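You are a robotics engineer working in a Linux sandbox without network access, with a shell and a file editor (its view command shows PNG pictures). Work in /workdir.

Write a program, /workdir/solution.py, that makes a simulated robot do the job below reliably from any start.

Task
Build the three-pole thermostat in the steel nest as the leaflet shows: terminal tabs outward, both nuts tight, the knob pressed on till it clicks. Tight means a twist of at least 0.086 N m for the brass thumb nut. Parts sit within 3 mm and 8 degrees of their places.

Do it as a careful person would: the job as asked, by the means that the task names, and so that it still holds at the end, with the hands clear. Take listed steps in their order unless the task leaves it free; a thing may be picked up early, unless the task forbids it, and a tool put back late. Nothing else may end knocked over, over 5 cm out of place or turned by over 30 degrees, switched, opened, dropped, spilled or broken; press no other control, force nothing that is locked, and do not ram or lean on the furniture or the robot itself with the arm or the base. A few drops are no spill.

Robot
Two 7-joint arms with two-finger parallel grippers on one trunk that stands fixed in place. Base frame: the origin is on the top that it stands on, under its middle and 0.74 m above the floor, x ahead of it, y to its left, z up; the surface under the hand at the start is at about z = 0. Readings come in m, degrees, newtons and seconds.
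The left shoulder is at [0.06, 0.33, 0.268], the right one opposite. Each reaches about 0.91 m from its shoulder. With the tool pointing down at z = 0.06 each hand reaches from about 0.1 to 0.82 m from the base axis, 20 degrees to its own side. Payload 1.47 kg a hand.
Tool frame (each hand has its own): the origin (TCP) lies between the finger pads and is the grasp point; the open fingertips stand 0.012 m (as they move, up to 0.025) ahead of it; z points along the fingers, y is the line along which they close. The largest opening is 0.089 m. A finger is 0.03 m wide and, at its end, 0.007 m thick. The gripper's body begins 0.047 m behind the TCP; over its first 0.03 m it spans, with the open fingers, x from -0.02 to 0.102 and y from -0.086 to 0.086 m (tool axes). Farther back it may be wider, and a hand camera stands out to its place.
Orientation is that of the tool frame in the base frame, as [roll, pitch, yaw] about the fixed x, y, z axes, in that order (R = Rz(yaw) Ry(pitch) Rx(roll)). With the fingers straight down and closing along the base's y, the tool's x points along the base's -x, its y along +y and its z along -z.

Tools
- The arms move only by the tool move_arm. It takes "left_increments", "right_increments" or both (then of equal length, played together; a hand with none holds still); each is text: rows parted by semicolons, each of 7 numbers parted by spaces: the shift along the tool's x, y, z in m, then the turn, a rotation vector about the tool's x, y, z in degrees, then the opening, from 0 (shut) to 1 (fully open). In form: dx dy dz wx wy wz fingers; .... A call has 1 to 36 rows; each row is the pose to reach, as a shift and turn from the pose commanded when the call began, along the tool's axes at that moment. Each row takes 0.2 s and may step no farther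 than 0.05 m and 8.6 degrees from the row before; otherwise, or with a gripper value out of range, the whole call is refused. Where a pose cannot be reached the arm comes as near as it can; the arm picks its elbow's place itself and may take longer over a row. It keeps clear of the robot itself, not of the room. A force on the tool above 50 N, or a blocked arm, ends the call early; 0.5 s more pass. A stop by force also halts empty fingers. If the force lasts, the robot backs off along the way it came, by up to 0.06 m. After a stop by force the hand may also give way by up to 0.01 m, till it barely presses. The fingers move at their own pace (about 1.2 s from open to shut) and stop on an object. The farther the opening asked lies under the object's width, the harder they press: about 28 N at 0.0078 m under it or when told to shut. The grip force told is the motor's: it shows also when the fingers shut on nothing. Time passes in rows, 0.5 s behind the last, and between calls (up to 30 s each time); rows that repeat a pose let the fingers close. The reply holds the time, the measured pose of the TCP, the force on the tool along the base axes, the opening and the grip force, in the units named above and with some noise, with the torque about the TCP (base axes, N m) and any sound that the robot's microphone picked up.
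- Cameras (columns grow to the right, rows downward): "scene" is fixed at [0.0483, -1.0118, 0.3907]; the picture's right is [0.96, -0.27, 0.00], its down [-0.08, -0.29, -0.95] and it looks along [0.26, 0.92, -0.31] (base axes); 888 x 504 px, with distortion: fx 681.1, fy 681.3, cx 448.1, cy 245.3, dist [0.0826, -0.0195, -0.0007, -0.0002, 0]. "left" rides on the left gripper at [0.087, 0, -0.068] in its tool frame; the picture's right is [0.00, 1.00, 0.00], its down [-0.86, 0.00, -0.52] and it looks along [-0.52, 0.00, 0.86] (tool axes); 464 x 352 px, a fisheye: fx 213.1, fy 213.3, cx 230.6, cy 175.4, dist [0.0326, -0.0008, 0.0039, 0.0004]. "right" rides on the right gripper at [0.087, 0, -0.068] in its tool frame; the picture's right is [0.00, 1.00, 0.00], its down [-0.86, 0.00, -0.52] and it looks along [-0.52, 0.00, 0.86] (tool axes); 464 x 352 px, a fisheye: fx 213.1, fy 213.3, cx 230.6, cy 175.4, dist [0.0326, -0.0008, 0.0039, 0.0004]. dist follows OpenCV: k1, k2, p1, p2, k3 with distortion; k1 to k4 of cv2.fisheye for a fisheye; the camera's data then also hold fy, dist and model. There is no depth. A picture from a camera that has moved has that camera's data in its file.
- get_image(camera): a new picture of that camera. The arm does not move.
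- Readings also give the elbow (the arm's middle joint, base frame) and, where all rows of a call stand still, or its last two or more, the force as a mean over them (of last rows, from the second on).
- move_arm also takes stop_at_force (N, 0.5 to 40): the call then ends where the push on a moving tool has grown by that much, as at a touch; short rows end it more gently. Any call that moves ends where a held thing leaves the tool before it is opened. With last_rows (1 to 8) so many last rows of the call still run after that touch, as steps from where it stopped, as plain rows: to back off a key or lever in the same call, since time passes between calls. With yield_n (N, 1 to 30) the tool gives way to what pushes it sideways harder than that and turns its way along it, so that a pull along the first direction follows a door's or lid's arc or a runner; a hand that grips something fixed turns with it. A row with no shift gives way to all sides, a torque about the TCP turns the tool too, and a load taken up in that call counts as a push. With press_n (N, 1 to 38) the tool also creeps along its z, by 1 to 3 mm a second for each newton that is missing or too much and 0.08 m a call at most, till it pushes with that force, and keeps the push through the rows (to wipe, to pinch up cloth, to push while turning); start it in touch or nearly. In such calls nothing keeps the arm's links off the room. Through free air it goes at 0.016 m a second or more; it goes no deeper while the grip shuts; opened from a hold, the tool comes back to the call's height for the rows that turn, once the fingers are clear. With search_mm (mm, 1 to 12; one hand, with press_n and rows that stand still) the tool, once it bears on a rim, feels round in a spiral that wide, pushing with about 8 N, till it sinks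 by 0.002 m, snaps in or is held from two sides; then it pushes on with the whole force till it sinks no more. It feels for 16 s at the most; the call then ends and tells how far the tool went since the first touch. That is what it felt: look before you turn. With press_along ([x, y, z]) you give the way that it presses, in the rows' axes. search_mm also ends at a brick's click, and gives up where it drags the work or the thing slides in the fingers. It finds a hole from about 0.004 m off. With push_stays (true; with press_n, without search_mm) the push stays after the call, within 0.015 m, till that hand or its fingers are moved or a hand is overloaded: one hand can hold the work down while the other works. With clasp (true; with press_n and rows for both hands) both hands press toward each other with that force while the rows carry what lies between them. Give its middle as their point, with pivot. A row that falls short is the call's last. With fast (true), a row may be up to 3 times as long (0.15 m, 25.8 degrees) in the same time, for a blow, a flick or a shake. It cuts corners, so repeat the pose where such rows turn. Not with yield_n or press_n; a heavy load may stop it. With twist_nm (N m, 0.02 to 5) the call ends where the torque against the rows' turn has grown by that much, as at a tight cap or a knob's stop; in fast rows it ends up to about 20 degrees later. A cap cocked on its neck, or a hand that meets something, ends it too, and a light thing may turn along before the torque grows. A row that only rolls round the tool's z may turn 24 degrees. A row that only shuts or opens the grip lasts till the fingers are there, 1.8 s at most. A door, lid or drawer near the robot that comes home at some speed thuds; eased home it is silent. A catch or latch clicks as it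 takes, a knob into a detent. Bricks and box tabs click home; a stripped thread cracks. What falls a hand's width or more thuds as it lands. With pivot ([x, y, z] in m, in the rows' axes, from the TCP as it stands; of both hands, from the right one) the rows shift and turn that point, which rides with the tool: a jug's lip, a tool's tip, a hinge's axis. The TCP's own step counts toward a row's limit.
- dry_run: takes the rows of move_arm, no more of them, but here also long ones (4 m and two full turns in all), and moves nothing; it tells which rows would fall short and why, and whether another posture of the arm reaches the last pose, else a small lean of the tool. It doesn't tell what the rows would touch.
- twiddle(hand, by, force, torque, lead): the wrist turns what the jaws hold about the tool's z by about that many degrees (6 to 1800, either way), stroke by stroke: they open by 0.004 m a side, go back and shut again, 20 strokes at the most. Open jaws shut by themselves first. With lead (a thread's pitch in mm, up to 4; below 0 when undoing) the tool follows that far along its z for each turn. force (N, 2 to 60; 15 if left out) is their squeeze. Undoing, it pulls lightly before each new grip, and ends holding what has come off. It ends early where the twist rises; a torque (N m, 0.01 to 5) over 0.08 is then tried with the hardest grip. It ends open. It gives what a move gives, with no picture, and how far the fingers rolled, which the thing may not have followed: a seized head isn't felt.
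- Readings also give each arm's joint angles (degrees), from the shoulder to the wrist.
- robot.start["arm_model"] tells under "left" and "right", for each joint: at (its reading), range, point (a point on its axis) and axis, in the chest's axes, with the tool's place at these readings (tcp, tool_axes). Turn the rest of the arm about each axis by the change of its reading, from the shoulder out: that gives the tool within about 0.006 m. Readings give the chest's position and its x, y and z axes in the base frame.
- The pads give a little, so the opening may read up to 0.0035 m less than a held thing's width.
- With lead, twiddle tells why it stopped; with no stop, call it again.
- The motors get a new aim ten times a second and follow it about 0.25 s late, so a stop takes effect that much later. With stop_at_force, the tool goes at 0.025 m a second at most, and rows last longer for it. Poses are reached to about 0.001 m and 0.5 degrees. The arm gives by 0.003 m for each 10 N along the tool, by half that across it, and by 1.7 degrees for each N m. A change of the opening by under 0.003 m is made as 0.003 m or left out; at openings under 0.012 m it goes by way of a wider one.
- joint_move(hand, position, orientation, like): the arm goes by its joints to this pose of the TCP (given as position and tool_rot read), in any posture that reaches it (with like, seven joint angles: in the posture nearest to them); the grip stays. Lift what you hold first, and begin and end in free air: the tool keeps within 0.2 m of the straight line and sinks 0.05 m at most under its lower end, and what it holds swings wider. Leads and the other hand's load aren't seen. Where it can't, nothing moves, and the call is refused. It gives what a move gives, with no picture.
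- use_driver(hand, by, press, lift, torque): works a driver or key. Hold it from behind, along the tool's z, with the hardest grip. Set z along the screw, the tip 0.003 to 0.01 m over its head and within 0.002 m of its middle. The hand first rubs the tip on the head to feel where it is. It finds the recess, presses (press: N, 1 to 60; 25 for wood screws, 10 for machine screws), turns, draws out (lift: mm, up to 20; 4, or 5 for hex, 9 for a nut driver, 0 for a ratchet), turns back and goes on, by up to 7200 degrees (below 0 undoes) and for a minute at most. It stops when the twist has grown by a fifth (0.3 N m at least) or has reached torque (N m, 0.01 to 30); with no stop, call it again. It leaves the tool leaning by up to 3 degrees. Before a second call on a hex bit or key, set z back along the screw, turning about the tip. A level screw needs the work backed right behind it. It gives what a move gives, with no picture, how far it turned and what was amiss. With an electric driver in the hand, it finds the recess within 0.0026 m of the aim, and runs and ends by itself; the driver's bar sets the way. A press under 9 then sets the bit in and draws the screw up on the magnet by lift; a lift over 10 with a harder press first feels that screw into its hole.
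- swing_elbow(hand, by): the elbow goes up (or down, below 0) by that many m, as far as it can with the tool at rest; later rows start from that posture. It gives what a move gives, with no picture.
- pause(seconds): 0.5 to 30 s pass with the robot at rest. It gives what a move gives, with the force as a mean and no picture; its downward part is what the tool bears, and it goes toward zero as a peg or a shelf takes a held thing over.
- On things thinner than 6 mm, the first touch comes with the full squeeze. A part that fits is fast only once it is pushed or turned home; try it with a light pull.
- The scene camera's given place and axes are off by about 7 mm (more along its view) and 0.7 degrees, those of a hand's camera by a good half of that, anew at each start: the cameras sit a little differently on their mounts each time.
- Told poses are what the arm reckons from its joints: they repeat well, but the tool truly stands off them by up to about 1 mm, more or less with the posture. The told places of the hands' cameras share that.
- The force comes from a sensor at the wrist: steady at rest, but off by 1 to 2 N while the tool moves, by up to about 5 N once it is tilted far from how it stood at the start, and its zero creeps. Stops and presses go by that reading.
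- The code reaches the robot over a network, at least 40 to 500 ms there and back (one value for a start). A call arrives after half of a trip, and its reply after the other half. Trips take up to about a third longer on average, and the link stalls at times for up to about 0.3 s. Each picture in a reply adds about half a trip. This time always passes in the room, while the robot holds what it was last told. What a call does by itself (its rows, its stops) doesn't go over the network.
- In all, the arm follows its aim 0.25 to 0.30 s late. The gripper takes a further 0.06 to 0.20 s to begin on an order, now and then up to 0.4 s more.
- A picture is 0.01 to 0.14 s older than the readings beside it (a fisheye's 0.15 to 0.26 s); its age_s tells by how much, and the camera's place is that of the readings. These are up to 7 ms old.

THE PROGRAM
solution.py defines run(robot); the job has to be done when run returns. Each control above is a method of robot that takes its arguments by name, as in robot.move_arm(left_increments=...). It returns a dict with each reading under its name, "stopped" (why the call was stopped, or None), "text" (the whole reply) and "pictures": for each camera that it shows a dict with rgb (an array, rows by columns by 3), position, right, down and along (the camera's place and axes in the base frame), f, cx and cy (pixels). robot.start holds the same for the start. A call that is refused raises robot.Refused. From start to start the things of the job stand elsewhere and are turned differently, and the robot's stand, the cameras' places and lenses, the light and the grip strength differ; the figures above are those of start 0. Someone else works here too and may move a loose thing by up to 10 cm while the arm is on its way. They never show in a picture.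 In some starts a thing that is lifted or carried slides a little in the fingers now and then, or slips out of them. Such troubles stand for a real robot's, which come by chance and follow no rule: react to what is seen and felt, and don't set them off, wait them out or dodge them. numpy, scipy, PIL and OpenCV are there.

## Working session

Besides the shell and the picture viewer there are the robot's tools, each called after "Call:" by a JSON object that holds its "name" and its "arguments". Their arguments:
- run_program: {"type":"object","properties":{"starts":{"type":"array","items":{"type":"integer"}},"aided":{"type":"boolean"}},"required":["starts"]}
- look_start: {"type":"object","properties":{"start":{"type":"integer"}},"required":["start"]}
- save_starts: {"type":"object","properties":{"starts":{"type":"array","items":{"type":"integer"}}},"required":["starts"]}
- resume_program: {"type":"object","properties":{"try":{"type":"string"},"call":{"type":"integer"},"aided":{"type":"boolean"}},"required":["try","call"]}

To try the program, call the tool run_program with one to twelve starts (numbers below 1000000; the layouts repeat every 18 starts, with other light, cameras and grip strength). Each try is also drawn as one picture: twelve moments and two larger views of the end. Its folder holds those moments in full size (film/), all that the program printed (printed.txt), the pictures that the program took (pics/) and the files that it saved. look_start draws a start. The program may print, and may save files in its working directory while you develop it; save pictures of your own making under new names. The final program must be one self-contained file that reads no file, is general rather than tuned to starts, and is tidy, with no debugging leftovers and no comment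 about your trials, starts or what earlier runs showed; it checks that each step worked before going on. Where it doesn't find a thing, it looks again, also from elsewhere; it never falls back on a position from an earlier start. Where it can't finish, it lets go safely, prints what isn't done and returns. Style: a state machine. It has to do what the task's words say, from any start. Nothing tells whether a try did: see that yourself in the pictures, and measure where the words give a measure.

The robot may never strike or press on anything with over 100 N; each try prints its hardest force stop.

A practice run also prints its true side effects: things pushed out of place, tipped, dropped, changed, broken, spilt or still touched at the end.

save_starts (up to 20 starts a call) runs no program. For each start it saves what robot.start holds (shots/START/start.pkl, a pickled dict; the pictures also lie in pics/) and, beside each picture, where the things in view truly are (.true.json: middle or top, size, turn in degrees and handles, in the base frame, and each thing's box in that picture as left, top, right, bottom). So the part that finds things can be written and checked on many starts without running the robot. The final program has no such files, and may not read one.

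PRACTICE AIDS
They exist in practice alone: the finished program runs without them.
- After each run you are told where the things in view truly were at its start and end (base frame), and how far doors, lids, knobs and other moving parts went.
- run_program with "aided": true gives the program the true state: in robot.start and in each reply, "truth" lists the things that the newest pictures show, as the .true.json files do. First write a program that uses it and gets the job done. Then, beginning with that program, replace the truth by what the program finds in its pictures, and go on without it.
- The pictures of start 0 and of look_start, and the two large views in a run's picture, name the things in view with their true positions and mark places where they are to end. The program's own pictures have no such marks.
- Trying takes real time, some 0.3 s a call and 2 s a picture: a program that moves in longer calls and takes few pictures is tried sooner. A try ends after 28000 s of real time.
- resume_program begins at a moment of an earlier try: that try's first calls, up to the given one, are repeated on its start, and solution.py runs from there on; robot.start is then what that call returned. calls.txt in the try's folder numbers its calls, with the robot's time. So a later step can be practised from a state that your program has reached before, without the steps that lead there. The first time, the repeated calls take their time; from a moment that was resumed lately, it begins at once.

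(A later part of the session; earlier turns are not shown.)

```bash
cd /workdir/dev; cat arm.py space.py
```

```text
from kinds import *
from devlog import *

FULL_OPENING = 88.9
LONGEST_STEP, FREE_STEP, CARRYING_STEP = 48.0, 35.0, 16.0
GIVE = 0.5


class Trouble(Exception):
    """Something did not go as planned."""


class Link:
    """The robot, its newest readings and what it has heard."""

    def __init__(self, robot):
        self.robot, self.latest, self.sounds = robot, robot.start, []

    def call(self, control, **arguments):
        """Use one of the robot's controls; returns why it was stopped, or None."""
        try:
            self.latest = getattr(self.robot, control)(**arguments)
        except self.robot.Refused as refusal:
            raise Trouble(f"{control} was refused: {refusal}") from None
        self.sounds += [line for line in self.latest["text"].splitlines() if line.startswith("heard")]
        log_call(self, control, arguments)  #dev
        return self.latest["stopped"]

    def heard(self, sound):
        return any(sound in line for line in self.sounds)


def apart(a, b):
    """The distance and the angle between two poses."""
    twist = to_twist(inv(a) @ b)
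    return np.linalg.norm(twist[:3]), np.linalg.norm(twist[3:])


def line(start, end, step):
    """Evenly spaced poses that lead from the start to the end."""
    distance, angle = apart(start, end)
    count, twist = int(max(distance / step, angle / 7)) + 1, to_twist(inv(start) @ end)
    return [start @ from_twist(twist * k / count) for k in range(1, count + 1)]


class Arm:
    """One arm with its gripper and camera. 'load' is the thing it holds, posed in the tool's frame."""

    def __init__(self, link, name):
        start = link.robot.start
        self.link, self.name, self.first_picture = link, name, start["pictures"][name]
        self.chain = Chain(start["arm_model"][name], np.array(start["chest position"]) * 1000)
        u, _, vt = np.linalg.svd(np.array([self.first_picture[axis] for axis in ("right", "down", "along")]).T)
        self.mount = inv(self.pose) @ frame(np.array(self.first_picture["position"]) * 1000, rotation=u @ vt)
        self.aim, self.opening, self.load = self.pose, FULL_OPENING, None
        self.column, self.rest, self.parked = column_model(*self.chain.shoulder), self.joints, True

    def reading(self, key):
        return np.array(self.link.latest[f"{self.name}_{key}"], float)

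    @property
    def pose(self):
        turn = Rotation.from_euler("xyz", self.reading("tool_rot"), degrees=True)
        return frame(self.reading("position") * 1000, rotation=turn.as_matrix())

    @property
    def joints(self):
        return self.reading("joint angles")

    @property
    def width(self):
        return float(self.reading("gripper_width")) * 1000

    @property
    def force(self):
        return self.reading("wrist_force")

    def limbs(self, joints):
        """The upper arm, the forearm with its outward bulges at both ends, and the wrist as solids."""
        links, points = self.chain.links(joints), self.chain.points
        elbow, wrist, flange = (apply(links[j], points[j]) for j in (3, 4, 6))
        shoulder, along = points[0] + 170 * unit(elbow - points[0]), unit(wrist - elbow)
        upper, lower = (np.sign(points[0, 1]) * links[j][:3, 1] for j in (3, 4))
        return [rod("unknown", 130, shoulder, elbow + 60 * unit(elbow - shoulder)),
                rod("unknown", 95, elbow + 62 * upper - 45 * along, elbow + 62 * upper + 130 * along),
                rod("unknown", 80, wrist + 48 * lower - 110 * along, wrist + 48 * lower + 35 * along),
                rod("unknown", 140, elbow, wrist + 45 * along), rod("unknown", 130, wrist, flange)]

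    def solids(self, joints):
        return self.column + self.limbs(joints) + placed(hand_volume(FULL_OPENING), self.chain.forward(joints))

    def follow(self, poses, **options):
        """Play the poses as rows; returns why the motion was stopped, or None."""
        for first in range(0, len(poses), 22):
            rows, before = line(self.aim, poses[first], LONGEST_STEP) + poses[first + 1:first + 22], self.aim
            numbers = [[*(to_twist(inv(before) @ T) / (1000, 1000, 1000, 1, 1, 1)), self.opening / FULL_OPENING]
                       for T in rows]
            text = ";".join(" ".join(f"{value:.5f}" for value in row) for row in numbers)
            stopped = self.link.call("move_arm", **{f"{self.name}_increments": text}, **options)
            if stopped and "row's line" not in stopped:
                self.aim = self.pose
                return stopped
            if stopped or "press_n" in options:
                way = unit((rows[-1] - before)[:3, 3]) if stopped else before[:3, 2]
                self.aim = frame(way * (way @ (self.pose - before)[:3, 3])) @ before
                return stopped
            self.aim = rows[-1]
            if apart(before, self.aim)[0] > 3:
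                self.track()
        return None

    def track(self):
        """Rows count from the commanded pose, which is not told: keep the idea of it near the readings."""
        distance, angle = apart(self.aim, self.pose)
        gain = 0.3 if distance < 2.2 and angle < 1.5 else 1.0
        self.aim = self.aim @ from_twist(gain * to_twist(inv(self.aim) @ self.pose))

    def move(self, poses):
        """Play the poses through free air and come to rest."""
        stopped = self.follow(poses + poses[-1:] * 2)
        if stopped:
            raise Trouble(stopped)

    def go(self, target):
        self.move(line(self.aim, target, CARRYING_STEP if self.load else FREE_STEP))

    def feel(self, target, force, step=1.5):
        """Move slowly to the target, or till the push has grown by the force; tells whether it touched."""
        return self.follow(line(self.aim, target, step) + [target], stop_at_force=force) is not None

    def press(self, force):
        """Push along the fingers for a moment and ease off again; returns the pose under the push."""
        self.follow([self.aim] * 4, press_n=force)
        pushed, eased = self.pose, self.aim
        self.aim = eased @ frame(GIVE * force * Z)
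        self.follow([eased] * 2)
        return pushed

    def grip(self, opening):
        self.opening = float(np.clip(opening, 0, FULL_OPENING))
        self.follow([self.aim] * 3)

    def use(self, control, **arguments):
        """Use a control that leaves the hand at a pose of its own choosing."""
        stopped = self.link.call(control, hand=self.name, **arguments)
        self.aim = self.pose
        return stopped

    def lift_elbow(self, posture):
        """Rows leave the elbow to the arm, which lets it sink to one side: bring it up to where the posture has it."""
        planned, actual = (apply(self.chain.links(q)[3], self.chain.points[3])[2] for q in (posture, self.joints))
        if planned > actual + 15:
            log("elbow", planned - actual, self.joints.round())  #dev
            stopped = self.link.call("swing_elbow", hand=self.name, by=float(planned - actual) / 1000)
            log("elbow now", stopped, self.joints.round(), apart(self.aim, self.pose))  #dev
            if stopped:
                raise Trouble(stopped)
            self.track()

    def swing(self, target, posture):
        """Go by the joints to a posture at the target; tells whether the robot knew a way there."""
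        angles = Rotation.from_matrix(target[:3, :3]).as_euler("xyz", degrees=True)
        try:
            stopped = self.use("joint_move", position=(target[:3, 3] / 1000).tolist(), orientation=angles.tolist(),
                               like=posture.tolist())
        except Trouble as t:  #dev
            log("swing refused", t)  #dev
            return False  #dev
        except Trouble:
            return False
        if stopped:
            raise Trouble(stopped)
        self.aim = target
        self.track()
        return True

    def turn_wrist(self, angle):
        """Turn the last joint and no other."""
        posture = self.joints + (0, 0, 0, 0, 0, 0, angle)
        self.swing(self.aim @ inv(self.chain.forward(self.joints)) @ self.chain.forward(posture), posture)

    def view_of(self, picture):
        return View(picture, self.pose, self.mount, finger_model(self.width) + knuckle_model(self.width))

    def look(self):
        reply = self.link.robot.get_image(camera=self.name)
        view = self.view_of(reply["pictures"][self.name])
        keep(view, self, reply.get("truth"))  #dev
        return view

    def calibrate(self, background):
        """Find how the camera sits on its mount from the fingers' outline at three openings."""
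        views, twist = [], np.zeros(6)
        for opening in (FULL_OPENING, 56, 24):
            self.grip(opening)
            views.append((self.look(), self.width))
        for reach in (14, 10, 7, 5, 4, 3, 2, 2):
            levers, measures = [], []
            for view, width in views:
                view.pose, view.hand = view.tool @ self.mount @ from_twist(twist), placed(knuckle_model(width), view.tool)
                edges = visible_edges(view, placed(finger_model(width), view.tool), background)
                measures.append(measure(view, edges, reach))
                levers.append(-leverage(edges, view.pose))
            offset, weight = np.hstack(measures)
            twist += robust_step(np.vstack(levers), offset, weight, (4, 4, 4, 0.3, 0.3, 0.3), twist, 0.25 * reach)
        log("cal", self.name, twist, np.mean((abs(offset) < 1) & (weight > 0.1)), len(offset))  #dev
        if np.mean((abs(offset) < 1) & (weight > 0.1)) < 0.7:
            raise Trouble(f"the {self.name} camera does not show the fingers clearly")
        self.mount = self.mount @ from_twist(twist)
        views[-1][0].hand += placed(finger_model(self.width), self.pose)
        return views[-1][0]
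from arm import *

ROLLS = np.arange(-170.0, 171.0)
ROOMY, PASSING = 12.0, np.array([7, 5, -10, -5])
LEVELS, STRETCH, ELBOW_PLAY = (52, 100, 135, 200, 280), 12, 55.0
LOWEST_JOINTS, HIGHEST_JOINTS = (-180, -180, -100, 36, -90, -30, -160), (180, 180, 100, 177, 90, 180, 160)


def posture_cost(q):
    """How awkward each posture is: a swung elbow, a twisted forearm, a joint near its end."""
    beyond = np.stack([abs(q[:, 0]) - 100, q[:, 3] - 155, 55 - q[:, 3], abs(q[:, 6]) - 135])
    return 0.3 * (abs(q[:, 2]) + abs(q[:, 4])) + np.maximum(beyond, 0).sum(0)


class Space:
    """The points that one arm has to keep clear of: those of the things closely, and nowhere beneath them;
    those of the furniture, the other arm and its own column with a margin each."""

    def __init__(self, arm, things, furniture, other_arm, leeway=0.0):
        overhang = things[things[:, 2] > 50][::2]
        self.things = np.concatenate([things] + [overhang - depth * Z for depth in (15, 30, 45)])
        self.obstacles = (self.things, 0), (furniture, 14), (other_arm, 55), (surface(arm.column, 18.0), 7)
        self.arm, self.leeway, self.known = arm, leeway, {}

    def room(self, solids):
        """The room between the solids and each sort of obstacle, beyond its margin."""
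        reach = np.array([abs(s.pose[:3, :3]) @ s.half for s in solids]) + ROOMY
        middles = np.array([s.pose[:3, 3] for s in solids])
        low, high, rooms = (middles - reach).min(0), (middles + reach).max(0), []
        for points, margin in self.obstacles:
            near = points[np.all((points > low - margin) & (points < high + margin), axis=1)]
            rooms.append(gaps(solids, near, ROOMY + margin).min() - margin if len(near) else ROOMY)
        return np.array(rooms)

    def limb_room(self, joints):
        limbs = self.arm.limbs(joints)
        return np.minimum(self.room(limbs), (lowest(limbs) - 10, 99, 99, 99)) + (0, 0, 0, 18)

    def wrist_height(self, joints):
        """How high the limbs would stay if the hand came straight down to the bench from this posture."""
        return lowest(self.arm.limbs(joints)) - min(self.arm.chain.forward(joints)[2, 3], 170) + 25

    def posture(self, tool):
        """The easiest joint angles for the tool's pose that keep the limbs clear, with their cost."""
        key = tool.round(2).tobytes()
        guard()  #dev
            self.known[key] = self.easiest(self.arm.chain.postures(tool, ROLLS))

    def easiest(self, q):
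        """The best of the postures. With the upper arm upright, the first joint can take over the third's turn."""
        q = q + np.outer(q[:, 2] * (abs(q[:, 1]) < 1.5), (1, 0, -1, 0, 0, 0, 0))
        q = q[np.all((q > LOWEST_JOINTS) & (q < HIGHEST_JOINTS), axis=1)]
        for _ in range(6):
            if not len(q):
                break
            costs = posture_cost(q)
            best = q[np.argmin(costs)]
            if self.wrist_height(best) > 28 and self.limb_room(best).min() > -self.leeway:
                return best, costs.min()
            q = q[abs(q - best).max(1) > 14]
        return None, np.inf

    def cost(self, tool, opening, rise):
        """How awkward it is to work at this pose and to come down to it from a height; infinite if impossible."""
        hand = placed(hand_volume(opening), tool)
        joints, cost = self.posture(tool)
        room = self.room(hand).min() if np.isfinite(cost) and lowest(hand[:2]) > 0 and lowest(hand[2:]) > 2 else -1
        above = raised(tool, rise)
        if room < 0.3 or self.posture(above)[0] is None or self.room(placed(hand_volume(opening), above)).min() < 0:
            return np.inf, joints
        return cost + 2.5 * (ROOMY - room), joints

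    def sweep(self, start, end):
        """Closely spaced postures on the way from one to another."""
        poses = self.arm.chain.forward(np.linspace(start, end, 9))
        distance, angle = 8 * np.max([apart(a, b) for a, b in zip(poses, poses[1:])], axis=0)
        return np.linspace(start, end, int(max(distance / CARRYING_STEP, angle / 6.5)) + 2)

    def room_at(self, joints, hand):
        """The room round the hand and the limbs in a posture, and how low the hand reaches."""
        solids = placed(hand, self.arm.chain.forward(joints))
        return np.minimum(self.room(solids), self.limb_room(joints)), lowest(solids)

    def is_free(self, postures, hand, margins=PASSING):
        """Whether the way keeps the margins and stays above the loose things; it may be as tight as its ends."""
        for room, height in (self.room_at(joints, hand) for joints in (postures[0], postures[-1])):
            margins = np.minimum(margins, room - 2 + (99 * (height < LEVELS[2] - 8), 0, 0, 0))
        way = (self.room_at(joints, hand) for a, b in zip(postures, postures[1:]) for joints in self.sweep(a, b))
        return all(np.all(room >= margins) and height > LEVELS[0] - 10 for room, height in way)

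    def is_tight(self, postures):
        """Whether the furniture comes so near to the limbs that the elbow must not be left to the arm."""
        return any(gaps(self.arm.limbs(joints)[:-1], self.obstacles[1][0], ELBOW_PLAY).min() < ELBOW_PLAY for joints in postures)

    def stops_over(self, tool, hand):
        """Poses straight above the tool's from which it may travel, with their postures, the lowest first."""
        rises = sorted({max(0.0, level - lowest(placed(hand, tool))) for level in LEVELS})
        stops = [(raised(tool, rise), self.posture(raised(tool, rise))[0]) for rise in rises]
        if tool is self.arm.aim and rises[0] == 0:
            stops[0] = tool, self.arm.joints
        return [stop for stop in stops if stop[1] is not None]

    def route(self, goal, hand):
        """The stops of a free way from above the hand to above the goal, if need be with the hand drawn in."""
        pairs = list(product(self.stops_over(self.arm.aim, hand), self.stops_over(goal, hand)))
        pairs.sort(key=lambda pair: pair[0][0][2, 3] + pair[1][0][2, 3] + 0.5 * abs(pair[0][0][2, 3] - pair[1][0][2, 3]))
        foot = self.arm.chain.shoulder * (1, 1, 0)
        for hub in (None, (370, 300), (370, 180), (280, 360)):
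            for first, last in pairs:
                hubs = [pointing_down(foot + hub[0] * unit(T[:3, 3] * (1, 1, 0) - foot) + hub[1] * Z,
                                      yaw_of(T @ frame(rotation=rot(X, 180.0)))) for T, _ in (first, last) if hub]
                stops = [first, *((T, self.posture(T)[0]) for T in hubs), last]
                if all(q is not None for _, q in stops) and self.is_free([q for _, q in stops], hand):
                    return zip(*stops)
        raise Trouble(f"no free way for the {self.arm.name} hand")

    def travel(self, goal, opening):
        """Take the hand up, across and down to the goal, with the fingers at the opening when it is there."""
        arm = self.arm
        hand = hand_volume(arm.width) + (arm.load.solids if arm.load else hand_volume(opening))
        route, postures = self.route(goal, hand)
        log("route", arm.name, *[T[:3, 3].round() for T in route], postures[-1].round())  #dev
        arm.parked = False
        if apart(route[0], arm.aim)[0] >= 1:
            arm.go(route[0])
        arm.opening = opening
        way = np.concatenate([self.sweep(a, b)[1:] for a, b in zip(postures, postures[1:])])
        poses = np.concatenate([arm.chain.forward(way)[:-1], [route[-1]]])
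        for stretch in np.array_split(np.arange(len(way)), len(way) // (STRETCH + 1) + 1):
            if self.is_tight(way[stretch]) and arm.swing(poses[stretch[-1]], way[stretch[-1]]):
                continue
            stops = poses[stretch[::-1 if arm.load else -2][::-1]]
            arm.move([T for a, b in zip([arm.aim, *stops], stops) for T in line(a, b, LONGEST_STEP)])
            arm.lift_elbow(way[stretch[-1]])
        if apart(arm.pose, route[-1])[0] > 4 or abs(arm.joints - postures[-1]).max() > 30 or self.wrist_height(arm.joints) < 22:
            log("posture off by", (arm.joints - postures[-1]).round(), apart(arm.pose, route[-1]))  #dev
            if self.is_free([arm.joints, postures[-1]], hand, PASSING + 4):
                arm.swing(route[-1], postures[-1])
        if apart(arm.aim, goal)[0] > 1.5:
            arm.go(goal)
        distance, angle = apart(arm.pose, goal)
        if distance > 4 or angle > 3 or self.wrist_height(arm.joints) < 15:
            raise Trouble(f"the {arm.name} hand does not get there")
```

```bash
cd /workdir/dev; cat steps.py parts.py kinds.py kin.py devlog.py
```

```text
from space import *

Grip = namedtuple("Grip", "yaws width tip x shift", defaults=(0.0, 0.0))
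Grip.__doc__ = "The fingers close along y, turned by a yaw, 'tip' above the foot; the pads stand aside by the shift."
ACROSS, ALONG, ALL_ROUND = (0, 180), (90, 270), tuple(range(0, 360, 15))

Step = namedtuple("Step", "name kind base seat entry grip release short", defaults=(0.0,))
Step.__doc__ = """One part to fit. Its seat is given in the frame of the base, the part that takes it. The last
'entry' millimetres of its way down are guided, and the fingers may have to let go 'short' of the seat."""

SPARE_GRIPS = {
    BODY: [Grip(ALONG, 82, 4), *(Grip(ALL_ROUND, 8.5, 32, PILLAR_X * side) for side in SIDES)],
    TERMINAL: [Grip(ACROSS, 10, 10), Grip(ALONG, 10, 6)],
    BRIDGE: [Grip(ACROSS, 14, 23), Grip(ALONG, 12, 16)],
    YOKE: [Grip(ACROSS, 24, 2, shift=10 * side) for side in SIDES],
    CAPSULE: [Grip(ALL_ROUND, 32.4, 8.5)],
    BRACKET: [Grip(ALL_ROUND, 6, 16)],
    NUT: [Grip(ALL_ROUND, 16, 2.5, shift=8 * side) for side in SIDES],
    KNOB: [Grip(ALL_ROUND, 28, 13)],
}


def leaflet_steps():
    steps = [Step("switch body", BODY, NEST, frame((0, 0, NEST_TOP)), 7, Grip(ACROSS, 54, 6), 10)]
    for x, y in product((-1, 1, 0), SIDES):
        grip = Grip(ACROSS, 10, 10, shift=7 * x * y) if x else Grip(ACROSS, 10, 12.5)
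        seat = frame((PITCH * x, PITCH * y, POCKET_FLOOR), 90 + 90 * y)
        steps.append(Step(f"terminal {len(steps)}", TERMINAL, BODY, seat, 7, grip, 3.5, 0 if x else 4.5))
    for number, x in enumerate((0, 1, -1), 1):
        seat = frame((PITCH * x, 0, POCKET_FLOOR))
        steps.append(Step(f"bridge {number}", BRIDGE, BODY, seat, 7, Grip(ACROSS, 14, 23, shift=5 * x), 3.5))
    steps += [Step("yoke", YOKE, BODY, frame((0, 0, 39)), 33, Grip(ACROSS, 24, 2), 8),
              Step("capsule", CAPSULE, YOKE, frame((0, 0, 5)), 4, Grip(ACROSS, 32.4, 8.5), 6),
              Step("bracket", BRACKET, BODY, frame((0, 0, 56)), 10, Grip(ACROSS, 40, 2), 8)]
    for number, x in enumerate(SIDES, 1):
        steps.append(Step(f"nut {number}", NUT, BRACKET, frame((PILLAR_X * x, 0, 8)), 8, Grip(ALL_ROUND, 16, 2.5), 8, 4.9))
    return steps + [Step("knob", KNOB, BRACKET, frame((0, 0, 19.7)), 12, Grip(ALL_ROUND, 28, 6), 10, 1.8)]


def tool_for(grip, yaw, lean=0.0):
    """The tool's pose in the part's frame. A leaning finger takes the part with its lower corner."""
    height = grip.tip + 5.5 * abs(np.sin(np.radians(lean)))
    tip = pointing_down(grip.x * X + grip.shift * rot(Z, yaw % 180) @ X + height * Z, yaw, lean)
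    return tip @ frame((11 * np.sign(lean), 0, -fingertip(grip.width)))


def jaw_faces(solid):
    """The pairs of faces by which a solid can be pinched: a frame with y across them, and the half sizes in it."""
    if solid.shape == "box":
        return [(np.roll(solid.pose[:3, :3], k, axis=1), np.roll(solid.half, k)) for k in range(3)]
    R, (radius, _, half_height) = solid.pose[:3, :3], solid.half
    level = np.degrees(np.arctan2(R[2, 1], R[2, 0]))
    sides = [(R @ rot(Z, level + turn), np.array([2.5, radius, half_height])) for turn in (0, 45, 90, 135)]
    return sides + [(R @ rot(X, 90.0), np.array([0.7 * radius, half_height, 0.7 * radius]))]


def releases(thing, tool):
    """How the part may be put down out of this grip, as (cost, tool's rotation): upright, less tilted or as it is."""
    leans, yaw, options = range(-45, 76, 5), yaw_of(tool @ frame(rotation=rot(X, 180.0))), []
    tools = [pointing_down((0, 0, 0), yaw, lean) for lean in leans]
    poses = [turned @ inv(tool) @ thing.pose for turned in tools]
    ends = ndimage.maximum_filter1d(thing.kind.settled(poses), 3)
    for lean, turned, pose, end in list(zip(leans, tools, poses, ends))[1:-1]:
        change, fall = apart(tool, turned)[1], abs(tilt_of(pose) - end)
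        if end < max(6, tilt_of(thing.pose) - 30) and fall < 40:
            options.append((1.5 * fall + (80 + end / 2) * (end > 6) + max(0, lean - 55), turned))
        elif change < 2.6 or lean == 0:
            options.append((250 + change, turned))
    return options


def pinches(thing, obstacles, floor, slack):
    """Grips on a fallen part: their cost, the tool's pose, the width and the part's rotation when it is put down."""
    shifts = np.array(list(product(range(-20, 21), [0], range(-10, 17))), float)
    for (R, half), side, lean in product(jaw_faces(thing.solids[0]), SIDES, range(-40, 71, 10)):
        across, width = side * R[:, 1], 2 * half[1]
        if abs(across[2]) > 0.65 or not 5 < width < FULL_OPENING - slack:
            continue
        across = unit(across * (1, 1, abs(across[2]) > 0.12))
        down = unit(across[2] * across - Z)
        tip = frame(thing.solids[0].pose[:3, 3], rotation=np.stack([np.cross(across, down), across, down], 1) @ rot(Y, lean))
        tool, hand = tip @ frame((0, 0, -fingertip(width))), hand_volume(width + slack)
        face = (square_grid(0, 4, 2 / 9)[..., [0, 2, 1]] * half).reshape(-1, 3) @ R.T @ tip[:3, :3] - shifts[:, None]
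        area = 4 * half[0] * half[2]
        bite = area * np.clip(np.minimum(14 - abs(face[..., 0]), -1 - face[..., 2]) / 2, 0, 1).mean(1)
        bite *= (1 - np.linalg.norm(shifts - 5 * Z, axis=1) / 200) / min(20, 0.7 * area)
        bite[lowest(placed(hand, tool)) + shifts @ tool[2, :3] < floor + 0.5] = 0
        own = surface(thing.solids[1:], 2.0)
        own = own[abs(apply(inv(tool), own)[:, 1]) > width / 2 + 0.5]
        for solids, points in ((hand_volume(width), np.concatenate([own + k * down for k in (0, 4, 8)])), (hand, obstacles)):
            points = apply(inv(tool), points[gaps(placed(solids[:6], tool), points, 28) < 28])
            usable = np.flatnonzero(bite >= 1)
            room = gaps(solids[:6], (points - shifts[usable, None]).reshape(-1, 3), 1).reshape(len(usable), len(points))
            bite[usable[room.min(1, initial=1) < 0.8]] = 0
        for cost, turned in releases(thing, tool):
            below = apply(turned @ inv(tool), thing.cloud)[:, 2].min() + 0.5 - lowest(placed(hand, turned))
            bites = np.where(shifts @ turned[2, :3] > below, bite, 0)
            if bites.max() >= 1:
                cost += abs(lean) / 4 + 60 * abs(across[2]) + 60 / min(bites.max(), 3)
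                yield cost, tool @ frame(shifts[np.argmax(bites)]), width, (turned @ inv(tool) @ thing.pose)[:3, :3]


STEPS = leaflet_steps()


def step_for(kind):
    return next(step for step in STEPS if step.kind is kind)
from vis import *
from itertools import product

SIDES = (1, -1)
NEST_TOP, BODY_TOP, POCKET_FLOOR, PILLAR_TOP, STUD_TOP = 12.0, 15.0, 8.0, 62.0, 72.0
PITCH, PILLAR_X, TRAY_FLOOR = 19.0, 35.0, 4.0


def hole(diameter, z, x=0.0):
    return disc("hole", diameter, (z, z + 0.02), x)


def nest_model():
    solids = [box("steel", span(128), span(89.1), (10, 12), 0.9), box("unknown", span(127.9), span(89), (0, 11))]
    for x, y in product(SIDES, SIDES):
        solids += [box("black", (27.5 * x, 47.5 * x), (27.4 * y, 33.5 * y), (12, 19.1), 1.45),
                   box("black", (41.4 * x, 47.5 * x), (13.5 * y, 33.5 * y), (12, 19.1), 1.45),
                   disc("black", 7, (12, 13), 57 * x, 37 * y)]
    return solids


def tray_model(material, length, width):
    x, y = length / 2, width / 2
    return [box(material, span(length - 2), span(width - 2), (0, TRAY_FLOOR)),
            *(box(material, span(length), (s * y, s * (y - 8)), (0, 14), 1.9) for s in SIDES),
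            *(box(material, (s * x, s * (x - 8)), span(width), (0, 14), 1.9) for s in SIDES)]


def body_model():
    solids = [box("ceramic", span(82), span(54), (14.9, 15)), box("unknown", span(81.9), span(53.9), (0, 14.9))]
    for x in (-PITCH, 0, PITCH):
        solids += [box("hole", span(10.6, x), span(10.6, PITCH * y), (15, 15.02)) for y in SIDES]
        solids += [box("hole", span(12.6, x), span(14.6), (15, 15.02))]
    for x in (-PILLAR_X, PILLAR_X):
        solids += [disc("steel", 8.5, (15, 60.8), x), disc("steel", 5, (60.8, STUD_TOP), x, fillet=0.8)]
    return solids


def terminal_model():
    return [box("brass", span(9.4), span(9.4), (0, 17.8), 1.2), box("brass", span(6.1), (-14.9, -4), (7.8, 8.6)),
            disc("silver", 4.4, (17.5, 18.2))]


def bridge_model():
    return [box("brown", span(12), span(14), (0, 30.8), 1.3), box("copper", span(7.9), span(45.8), (19.5, 20.5)),
            *(disc("silver", 4.6, (20.5, 21), y=PITCH * y) for y in SIDES)]


def yoke_model():
    return [box("steel", span(86), span(24), (0, 8.8), 0.3), hole(17, 8.8), *(hole(9.8, 8.8, 35 * x) for x in SIDES)]


def capsule_model():
    return [disc("steel", 32.1, (4, 13.3), fillet=0.5), disc("brass", 8, (13.3, 16.3), fillet=0.5),
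            disc("unknown", 15, (0, 4)), ring("copper", 93.8, 2.6, (0, 0, 7.2)),
            rod("copper", 4.6, (-25.3, 50.6, 8), (25, 50.6, 8), 0.5), rod("copper", 1.8, (0.7, 16, 6), (3, 45, 6))]


def bracket_model():
    return [box("steel", span(86), span(39.6), (6, 8), 0.3), disc("brass", 12.8, (8, 14)),
            disc("brass", 6.1, (14, 31.5), fillet=0.5), *(hole(5.9, 8, 35 * x) for x in SIDES),
            *(box("unknown", span(85.8), (18 * y, 19.7 * y), (0, 6)) for y in SIDES)]


def nut_model():
    return [disc("brass", 15.3, (0, 9.8), fillet=0.3), hole(5.7, 9.8)]


def knob_model():
    return [disc("black", 40.3, (0, 2.5), fillet=0.3), disc("black", 28.2, (2.5, 18.3), fillet=1.4),
            disc("steel", 20.1, (17.5, 19))]


def fingertip(opening):
    """How far the fingertips stand ahead of the TCP."""
    return np.sqrt(55 ** 2 - (opening / 2 - 9) ** 2) - 30.04


def finger_model(opening):
    end, solids = fingertip(opening) - 2.0, []
    for s in SIDES:
        y = opening / 2
        solids += [box("finger", span(28.2), (s * y, s * (y + 3)), (end - 37, end + 0.76), 0.2),
                   box("finger", span(33), (s * (y + 1.54), s * (y + 7.14)), (end - 38, end), 0.5),
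                   box("finger", span(17.6), (s * (y + 4), s * (y + 14)), (end - 40, end - 9.6), 0.5)]
    return solids


def knuckle_model(opening):
    inner, end = opening / 2 - (5 if opening > 60 else 0), fingertip(opening) - 33
    return [box("unknown", (-40, 38), span(150), (-150, -47)),
            *(box("unknown", span(34), (s * inner, s * (opening / 2 + 45)), (-60, end)) for s in SIDES)]


def hand_volume(opening):
    """The room that the gripper and its camera take up, in the tool's frame."""
    end, y, reach = fingertip(opening) - 1, opening / 2, max(opening / 2 + 42, 58)
    layers = ((16.5, 7.2, 0), (8.8, 14, 8.6), (12, 24, 22), (17.5, reach - y, 33))
    fingers = [box("finger", span(2 * x), (s * y, s * (y + thick)), (-48, end - back))
               for x, thick, back in layers for s in SIDES]
    return fingers + [box("finger", span(40), span(2 * reach), (-77, -47)), box("finger", (20, 104), span(36), (-125, -47)),
                      box("finger", span(80), span(124), (-150, -77)), disc("finger", 96, (-250, -150))]


def mast_model():
    """The camera mast between the arms."""
    return [disc("unknown", 96, (0, 50)), box("unknown", (-110, 58), span(64), (60, 115)),
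            rod("unknown", 46, (0, 0, 100), (-130, 0, 800))]


def column_model(x, y, z):
    """The column under a shoulder."""
    return [disc("unknown", 130, (0, 12), x, y), disc("unknown", 108, (12, 170), x, y),
            disc("unknown", 160, (170, z + 60), x, y)]


def leaflet_model():
    """The leaning leaflet and its foot; the origin is the middle of its lower edge."""
    sheet = placed([box("paper", span(420), (0, 300), (-4, 0))], frame(rotation=rot(X, 55.0)))
    return sheet + [box("unknown", span(420), (3, 190), (0, 4)), box("unknown", span(200), (150, 175), (0, 230))]


def board_model():
    """The board behind the leaflet, in the nest's frame."""
    return [box("unknown", span(1400), (430, 445), (0, 440))]
from find import *

NEST = Kind("nest", nest_model(), 180)
TRAYS = Kind("blue tray", tray_model("blue", 168, 134), 180), Kind("yellow tray", tray_model("yellow", 168, 114), 180)
BODY = Kind("body", body_model(), 180)
TERMINAL = Kind("terminal", terminal_model(), 360, 6, "blue", ((35, 0), (90, 90), (90, 180), (90, 270), (138, 0)))
BRIDGE = Kind("bridge", bridge_model(), 180, 3, "yellow", ((49, 0), (90, 90), (147, 0)))
YOKE = Kind("yoke", yoke_model(), 180)
CAPSULE = Kind("capsule", capsule_model(), 360)
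BRACKET = Kind("bracket", bracket_model(), 180)
NUT = Kind("nut", nut_model(), 0, 2, rests=((90, 0),))
KNOB = Kind("knob", knob_model(), 0, rests=((107, 0),))
OTHER_FACE = frame(NUT.height * Z, rotation=rot(X, 180.0))
PARTS = (BODY, TERMINAL, BRIDGE, YOKE, CAPSULE, BRACKET, NUT, KNOB)
import numpy as np
from scipy.spatial.transform import Rotation

X, Y, Z = np.eye(3)


def unit(v):
    return v / (np.linalg.norm(v, axis=-1, keepdims=True) + 1e-12)


def dot(a, b):
    return np.sum(a * b, axis=-1)


def wrap(degrees, period=360.0):
    return (degrees + period / 2) % period - period / 2


def rot(axis, degrees):
    """Rotation matrices about one axis, for one angle or an array of them."""
    k = np.cross(np.eye(3), axis)
    a = np.radians(degrees)[..., None, None]
    return np.eye(3) + np.sin(a) * k + (1 - np.cos(a)) * (k @ k)


def angle_about(axis, start, end):
    return np.degrees(np.arctan2(dot(np.cross(start, end), axis), dot(start, end)))


def frame(position=(0, 0, 0), yaw=0.0, rotation=None):
    T = np.eye(4)
    T[:3, :3] = rot(Z, yaw) if rotation is None else rotation
    T[:3, 3] = position
    return T


def inv(T):
    return frame(-T[:3, :3].T @ T[:3, 3], rotation=T[:3, :3].T)


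def apply(T, points):
    return np.asarray(points, float) @ T[:3, :3].T + T[:3, 3]


def from_twist(v):
    return frame(v[:3], rotation=Rotation.from_rotvec(v[3:], degrees=True).as_matrix())


def to_twist(T):
    return np.r_[T[:3, 3], Rotation.from_matrix(T[:3, :3]).as_rotvec(degrees=True)]


def yaw_of(T):
    return np.degrees(np.arctan2(T[1, 0] - T[0, 1], T[0, 0] + T[1, 1]))


def tilt_of(T):
    return np.degrees(np.arccos(np.clip(T[2, 2], -1, 1)))


def raised(T, height):
    return frame((0, 0, height)) @ T


def drawn_back(tool, distance):
    """The tool's pose moved upward in the plane of its pads."""
    return frame(distance * unit(Z - tool[2, 1] * tool[:3, 1])) @ tool


def pointing_down(position, yaw, lean=0.0):
    """Tool pose with the camera on the side 'yaw'; a lean swings the fingertips to that side."""
    return frame(position, rotation=rot(Z, yaw) @ rot(X, 180.0) @ rot(Y, lean))


class Chain:
    """Forward and inverse kinematics of one arm."""

    def __init__(self, model, chest):
        self.limits = np.array(model["range"], float)
        self.axes = np.array(model["axis"], float)
        self.points = np.array(model["point"], float) * 1000 + chest
        self.tool = frame(np.array(model["tcp"]) * 1000 + chest, rotation=np.array(model["tool_axes"]).T)
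        links = self.links(-np.array(model["at"], float))
        self.axes = np.round([T[:3, :3] @ a for T, a in zip(links, self.axes)])
        self.points = np.array([apply(T, p) for T, p in zip(links, self.points)])
        self.tool = links[6] @ self.tool
        self.tool[:3, :3] = np.round(self.tool[:3, :3])
        self.shoulder = self.points[0]

    def links(self, q):
        """The motion of each link for joint angles q (one set or many)."""
        q = np.asarray(q, float)
        T, result = np.eye(4), []
        for j in range(7):
            step = np.zeros(q.shape[:-1] + (4, 4))
            step[..., :3, :3] = rot(self.axes[j], q[..., j])
            step[..., :3, 3] = self.points[j] - step[..., :3, :3] @ self.points[j]
            step[..., 3, 3] = 1
            T = T @ step
            result.append(T)
        return result

    def forward(self, q):
        return self.links(q)[6] @ self.tool

    def postures(self, T, rolls):
        """All joint sets that reach T with the last joint at one of the given angles."""
        a, S, E, W, F = self.axes, self.shoulder, self.points[3], self.points[4], self.points[6]
        G = T @ inv(self.tool)
        back = rot(a[6], -rolls)
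        R6 = G[:3, :3] @ back
        reach = apply(G, F + back @ (W - F)) - S
        u, v = S - E, W - E
        cos_bend = (u @ u + v @ v - dot(reach, reach)) / (2 * np.linalg.norm(u) * np.linalg.norm(v))
        bend = np.degrees(np.arccos(np.clip(cos_bend, -1, 1)))
        folded = angle_about(a[3], u, v)
        q4 = np.sign(angle_about(a[3], u, rot(a[3], 90.0) @ v)) * bend - folded
        q4 = wrap(q4 - 90) + 90
        R4 = rot(a[3], q4)
        e1 = unit(R4 @ v - u)
        e3 = np.cross(e1, a[3])
        forearm, pitch_axis, g1 = R4 @ a[4], R6 @ a[5], unit(reach)
        across = pitch_axis - dot(pitch_axis, g1)[:, None] * g1
        cos_swivel = -dot(forearm, e1) * dot(g1, pitch_axis) / (dot(forearm, e3) * np.linalg.norm(across, axis=1) + 1e-9)
        valid = (abs(cos_bend) < 1) & (abs(cos_swivel) < 1)
        sin_swivel = np.sqrt(np.clip(1 - cos_swivel ** 2, 0, 1))
        found = []
        for side in (1, -1):
            g3 = cos_swivel[:, None] * unit(across) + side * sin_swivel[:, None] * np.cross(g1, unit(across))
            Rs = np.stack([g1, np.cross(g3, g1), g3], -1) @ np.stack([e1, np.cross(e3, e1), e3], -2)
            M = np.swapaxes(Rs @ R4, 1, 2) @ R6
            q5 = angle_about(a[4], a[5], M @ a[5])
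            q6 = -angle_about(a[5], a[4], a[4] @ M)
            for flip in (1, -1):
                q1 = np.degrees(np.arctan2(flip * Rs[:, 1, 2], flip * Rs[:, 0, 2])) * a[0, 2]
                q2 = flip * np.degrees(np.arccos(np.clip(Rs[:, 2, 2], -1, 1))) * a[1, 1]
                q3 = np.degrees(np.arctan2(flip * Rs[:, 2, 1], -flip * Rs[:, 2, 0])) * a[2, 2]
                found.append(np.stack([q1, q2, q3, q4, q5, q6, rolls], -1)[valid])
        q = np.concatenate(found)
        return q[np.all((q > self.limits[:, 0] + 3) & (q < self.limits[:, 1] - 3), axis=1)]
from kin import *
from vis import *
import pickle, time, builtins
import cv2
np.set_printoptions(precision=2,suppress=True,linewidth=220,legacy='1.25')
DEV=dict(count=0,calls=0,time=0.0,file=None,t0=time.time(),state='',job=None,save=True)
def log(*a):
    if DEV['file'] is None: return
    print('%4d %6.1f'%(DEV['calls'],DEV['time']),*['%.2f'%x if isinstance(x,float) else x for x in a],file=DEV['file'],flush=True)
def guard():
    if DEV['file'] is not None and (time.time()-DEV['t0']>DEV.get('most',2700) or time.process_time()-DEV.get('cpu',0)>120): raise RuntimeError('practice time guard')
def log_call(link,control,args):
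    guard()
    r=link.latest; DEV['calls']+=1; DEV['time']=r['time']
    DEV['cpu']=time.process_time()
    h=args.get('hand') or ('left' if 'left_increments' in args else 'right')
    extra=[l[:150] if DEV['calls']>60 else l for l in r['text'].split('\n') if l and not l.startswith(('left_','right_','chest','time','truth','left joints','right joints','stops so far','hardest press'))]
    opt={k:v for k,v in args.items() if not k.endswith('increments') and k not in('hand','position','orientation','like')}
    if control=='move_arm' and DEV.get('q') is not None and DEV['q'][0]==h and abs(np.array(r[h+'_joint angles'])-DEV['q'][1]).max()>25: log('      q',np.round(r[h+'_joint angles']))
    b=DEV['job'].bench if DEV['job'] else None
    if b:
        a=b.arms[h=='right']; g=gaps(a.limbs(a.joints),b.furniture_cloud,50).min()
        if g<8: log('      near %.0f'%g,control,h,a.joints.round())
        if control=='joint_move' and abs(a.joints-args['like']).max()>8: log('      jm off',(a.joints-args['like']).round())
        DEV['jm']=DEV.get('jm',0)+(control=='joint_move')
    DEV['q']=h,np.array(r[h+'_joint angles'])
    if extra or opt: log('      ~',control,opt,'z %.1f'%(r[h+'_position'][2]*1000),'F',r[h+'_wrist_force'],'w %.1f'%(r[h+'_gripper_width']*1000),extra)
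def pack(things): return [(t.kind.name,t.pose,t.score,t.pixel,t.fallen) for t in things]
def keep(view,arm,truth):
    DEV['count']+=1; DEV['calls']+=1
    if DEV['file'] is None or not DEV['save']: return
    b=DEV['job'].bench
    d=dict(view.__dict__); d['rgb']=cv2.imencode('.png',view.rgb.astype(np.uint8))[1]; d['hand']=[tuple(s) for s in view.hand]
    d.update(truth=truth,arm=arm.name,width=arm.width,load=pack([arm.load] if arm.load else []),assembly=pack(b.assembly),loose=pack(b.loose),
             furniture=[tuple(s) for s in b.furniture],other=[tuple(s) for s in b.other(arm).solids(b.other(arm).joints)])
    name='%03d_%s'%(DEV['count'],DEV['state']); pickle.dump(d,open(name+'.pkl','wb')); log('      picture',name,'wall %.0f cpu %.0f'%(time.time()-DEV['t0'],time.process_time()))
    odd=[(t['name'].split()[-1][:4],np.round(np.array(t['centre'])*1000).astype(int).tolist(),t['tilt']) for t in truth or [] if t.get('tilt',0)>4 and t['name'].split()[-1] not in('leaflet',)]
    if odd and odd!=DEV.get('odd'): log('true tilted',odd)
    DEV['odd']=odd or DEV.get('odd')
    for t in truth or []:
        k=t['name'].split()[-1]; old=DEV.setdefault('first',{})
        if arm.load and k==arm.load.kind.name:
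            P=view.tool@arm.load.pose; c=apply(P,(arm.load.kind.cloud.max(0)+arm.load.kind.cloud.min(0))/2); d=np.array(t['centre'])*1000-c
            if np.linalg.norm(d)<15: log('true load off',d@view.tool[:3,:3],'yaw',wrap(t['yaw']-yaw_of(P),arm.load.kind.period or 1e-6),'h',1000*(t['foot_top_z'][1]-t['foot_top_z'][0]))
def show(things): return ' '.join('%s(%.0f,%.0f,%.0f|%.2f)'%(t.kind.name[:4]+'*'*int(t.fallen),*t.place[:2],yaw_of(t.pose),t.score) for t in things)
```

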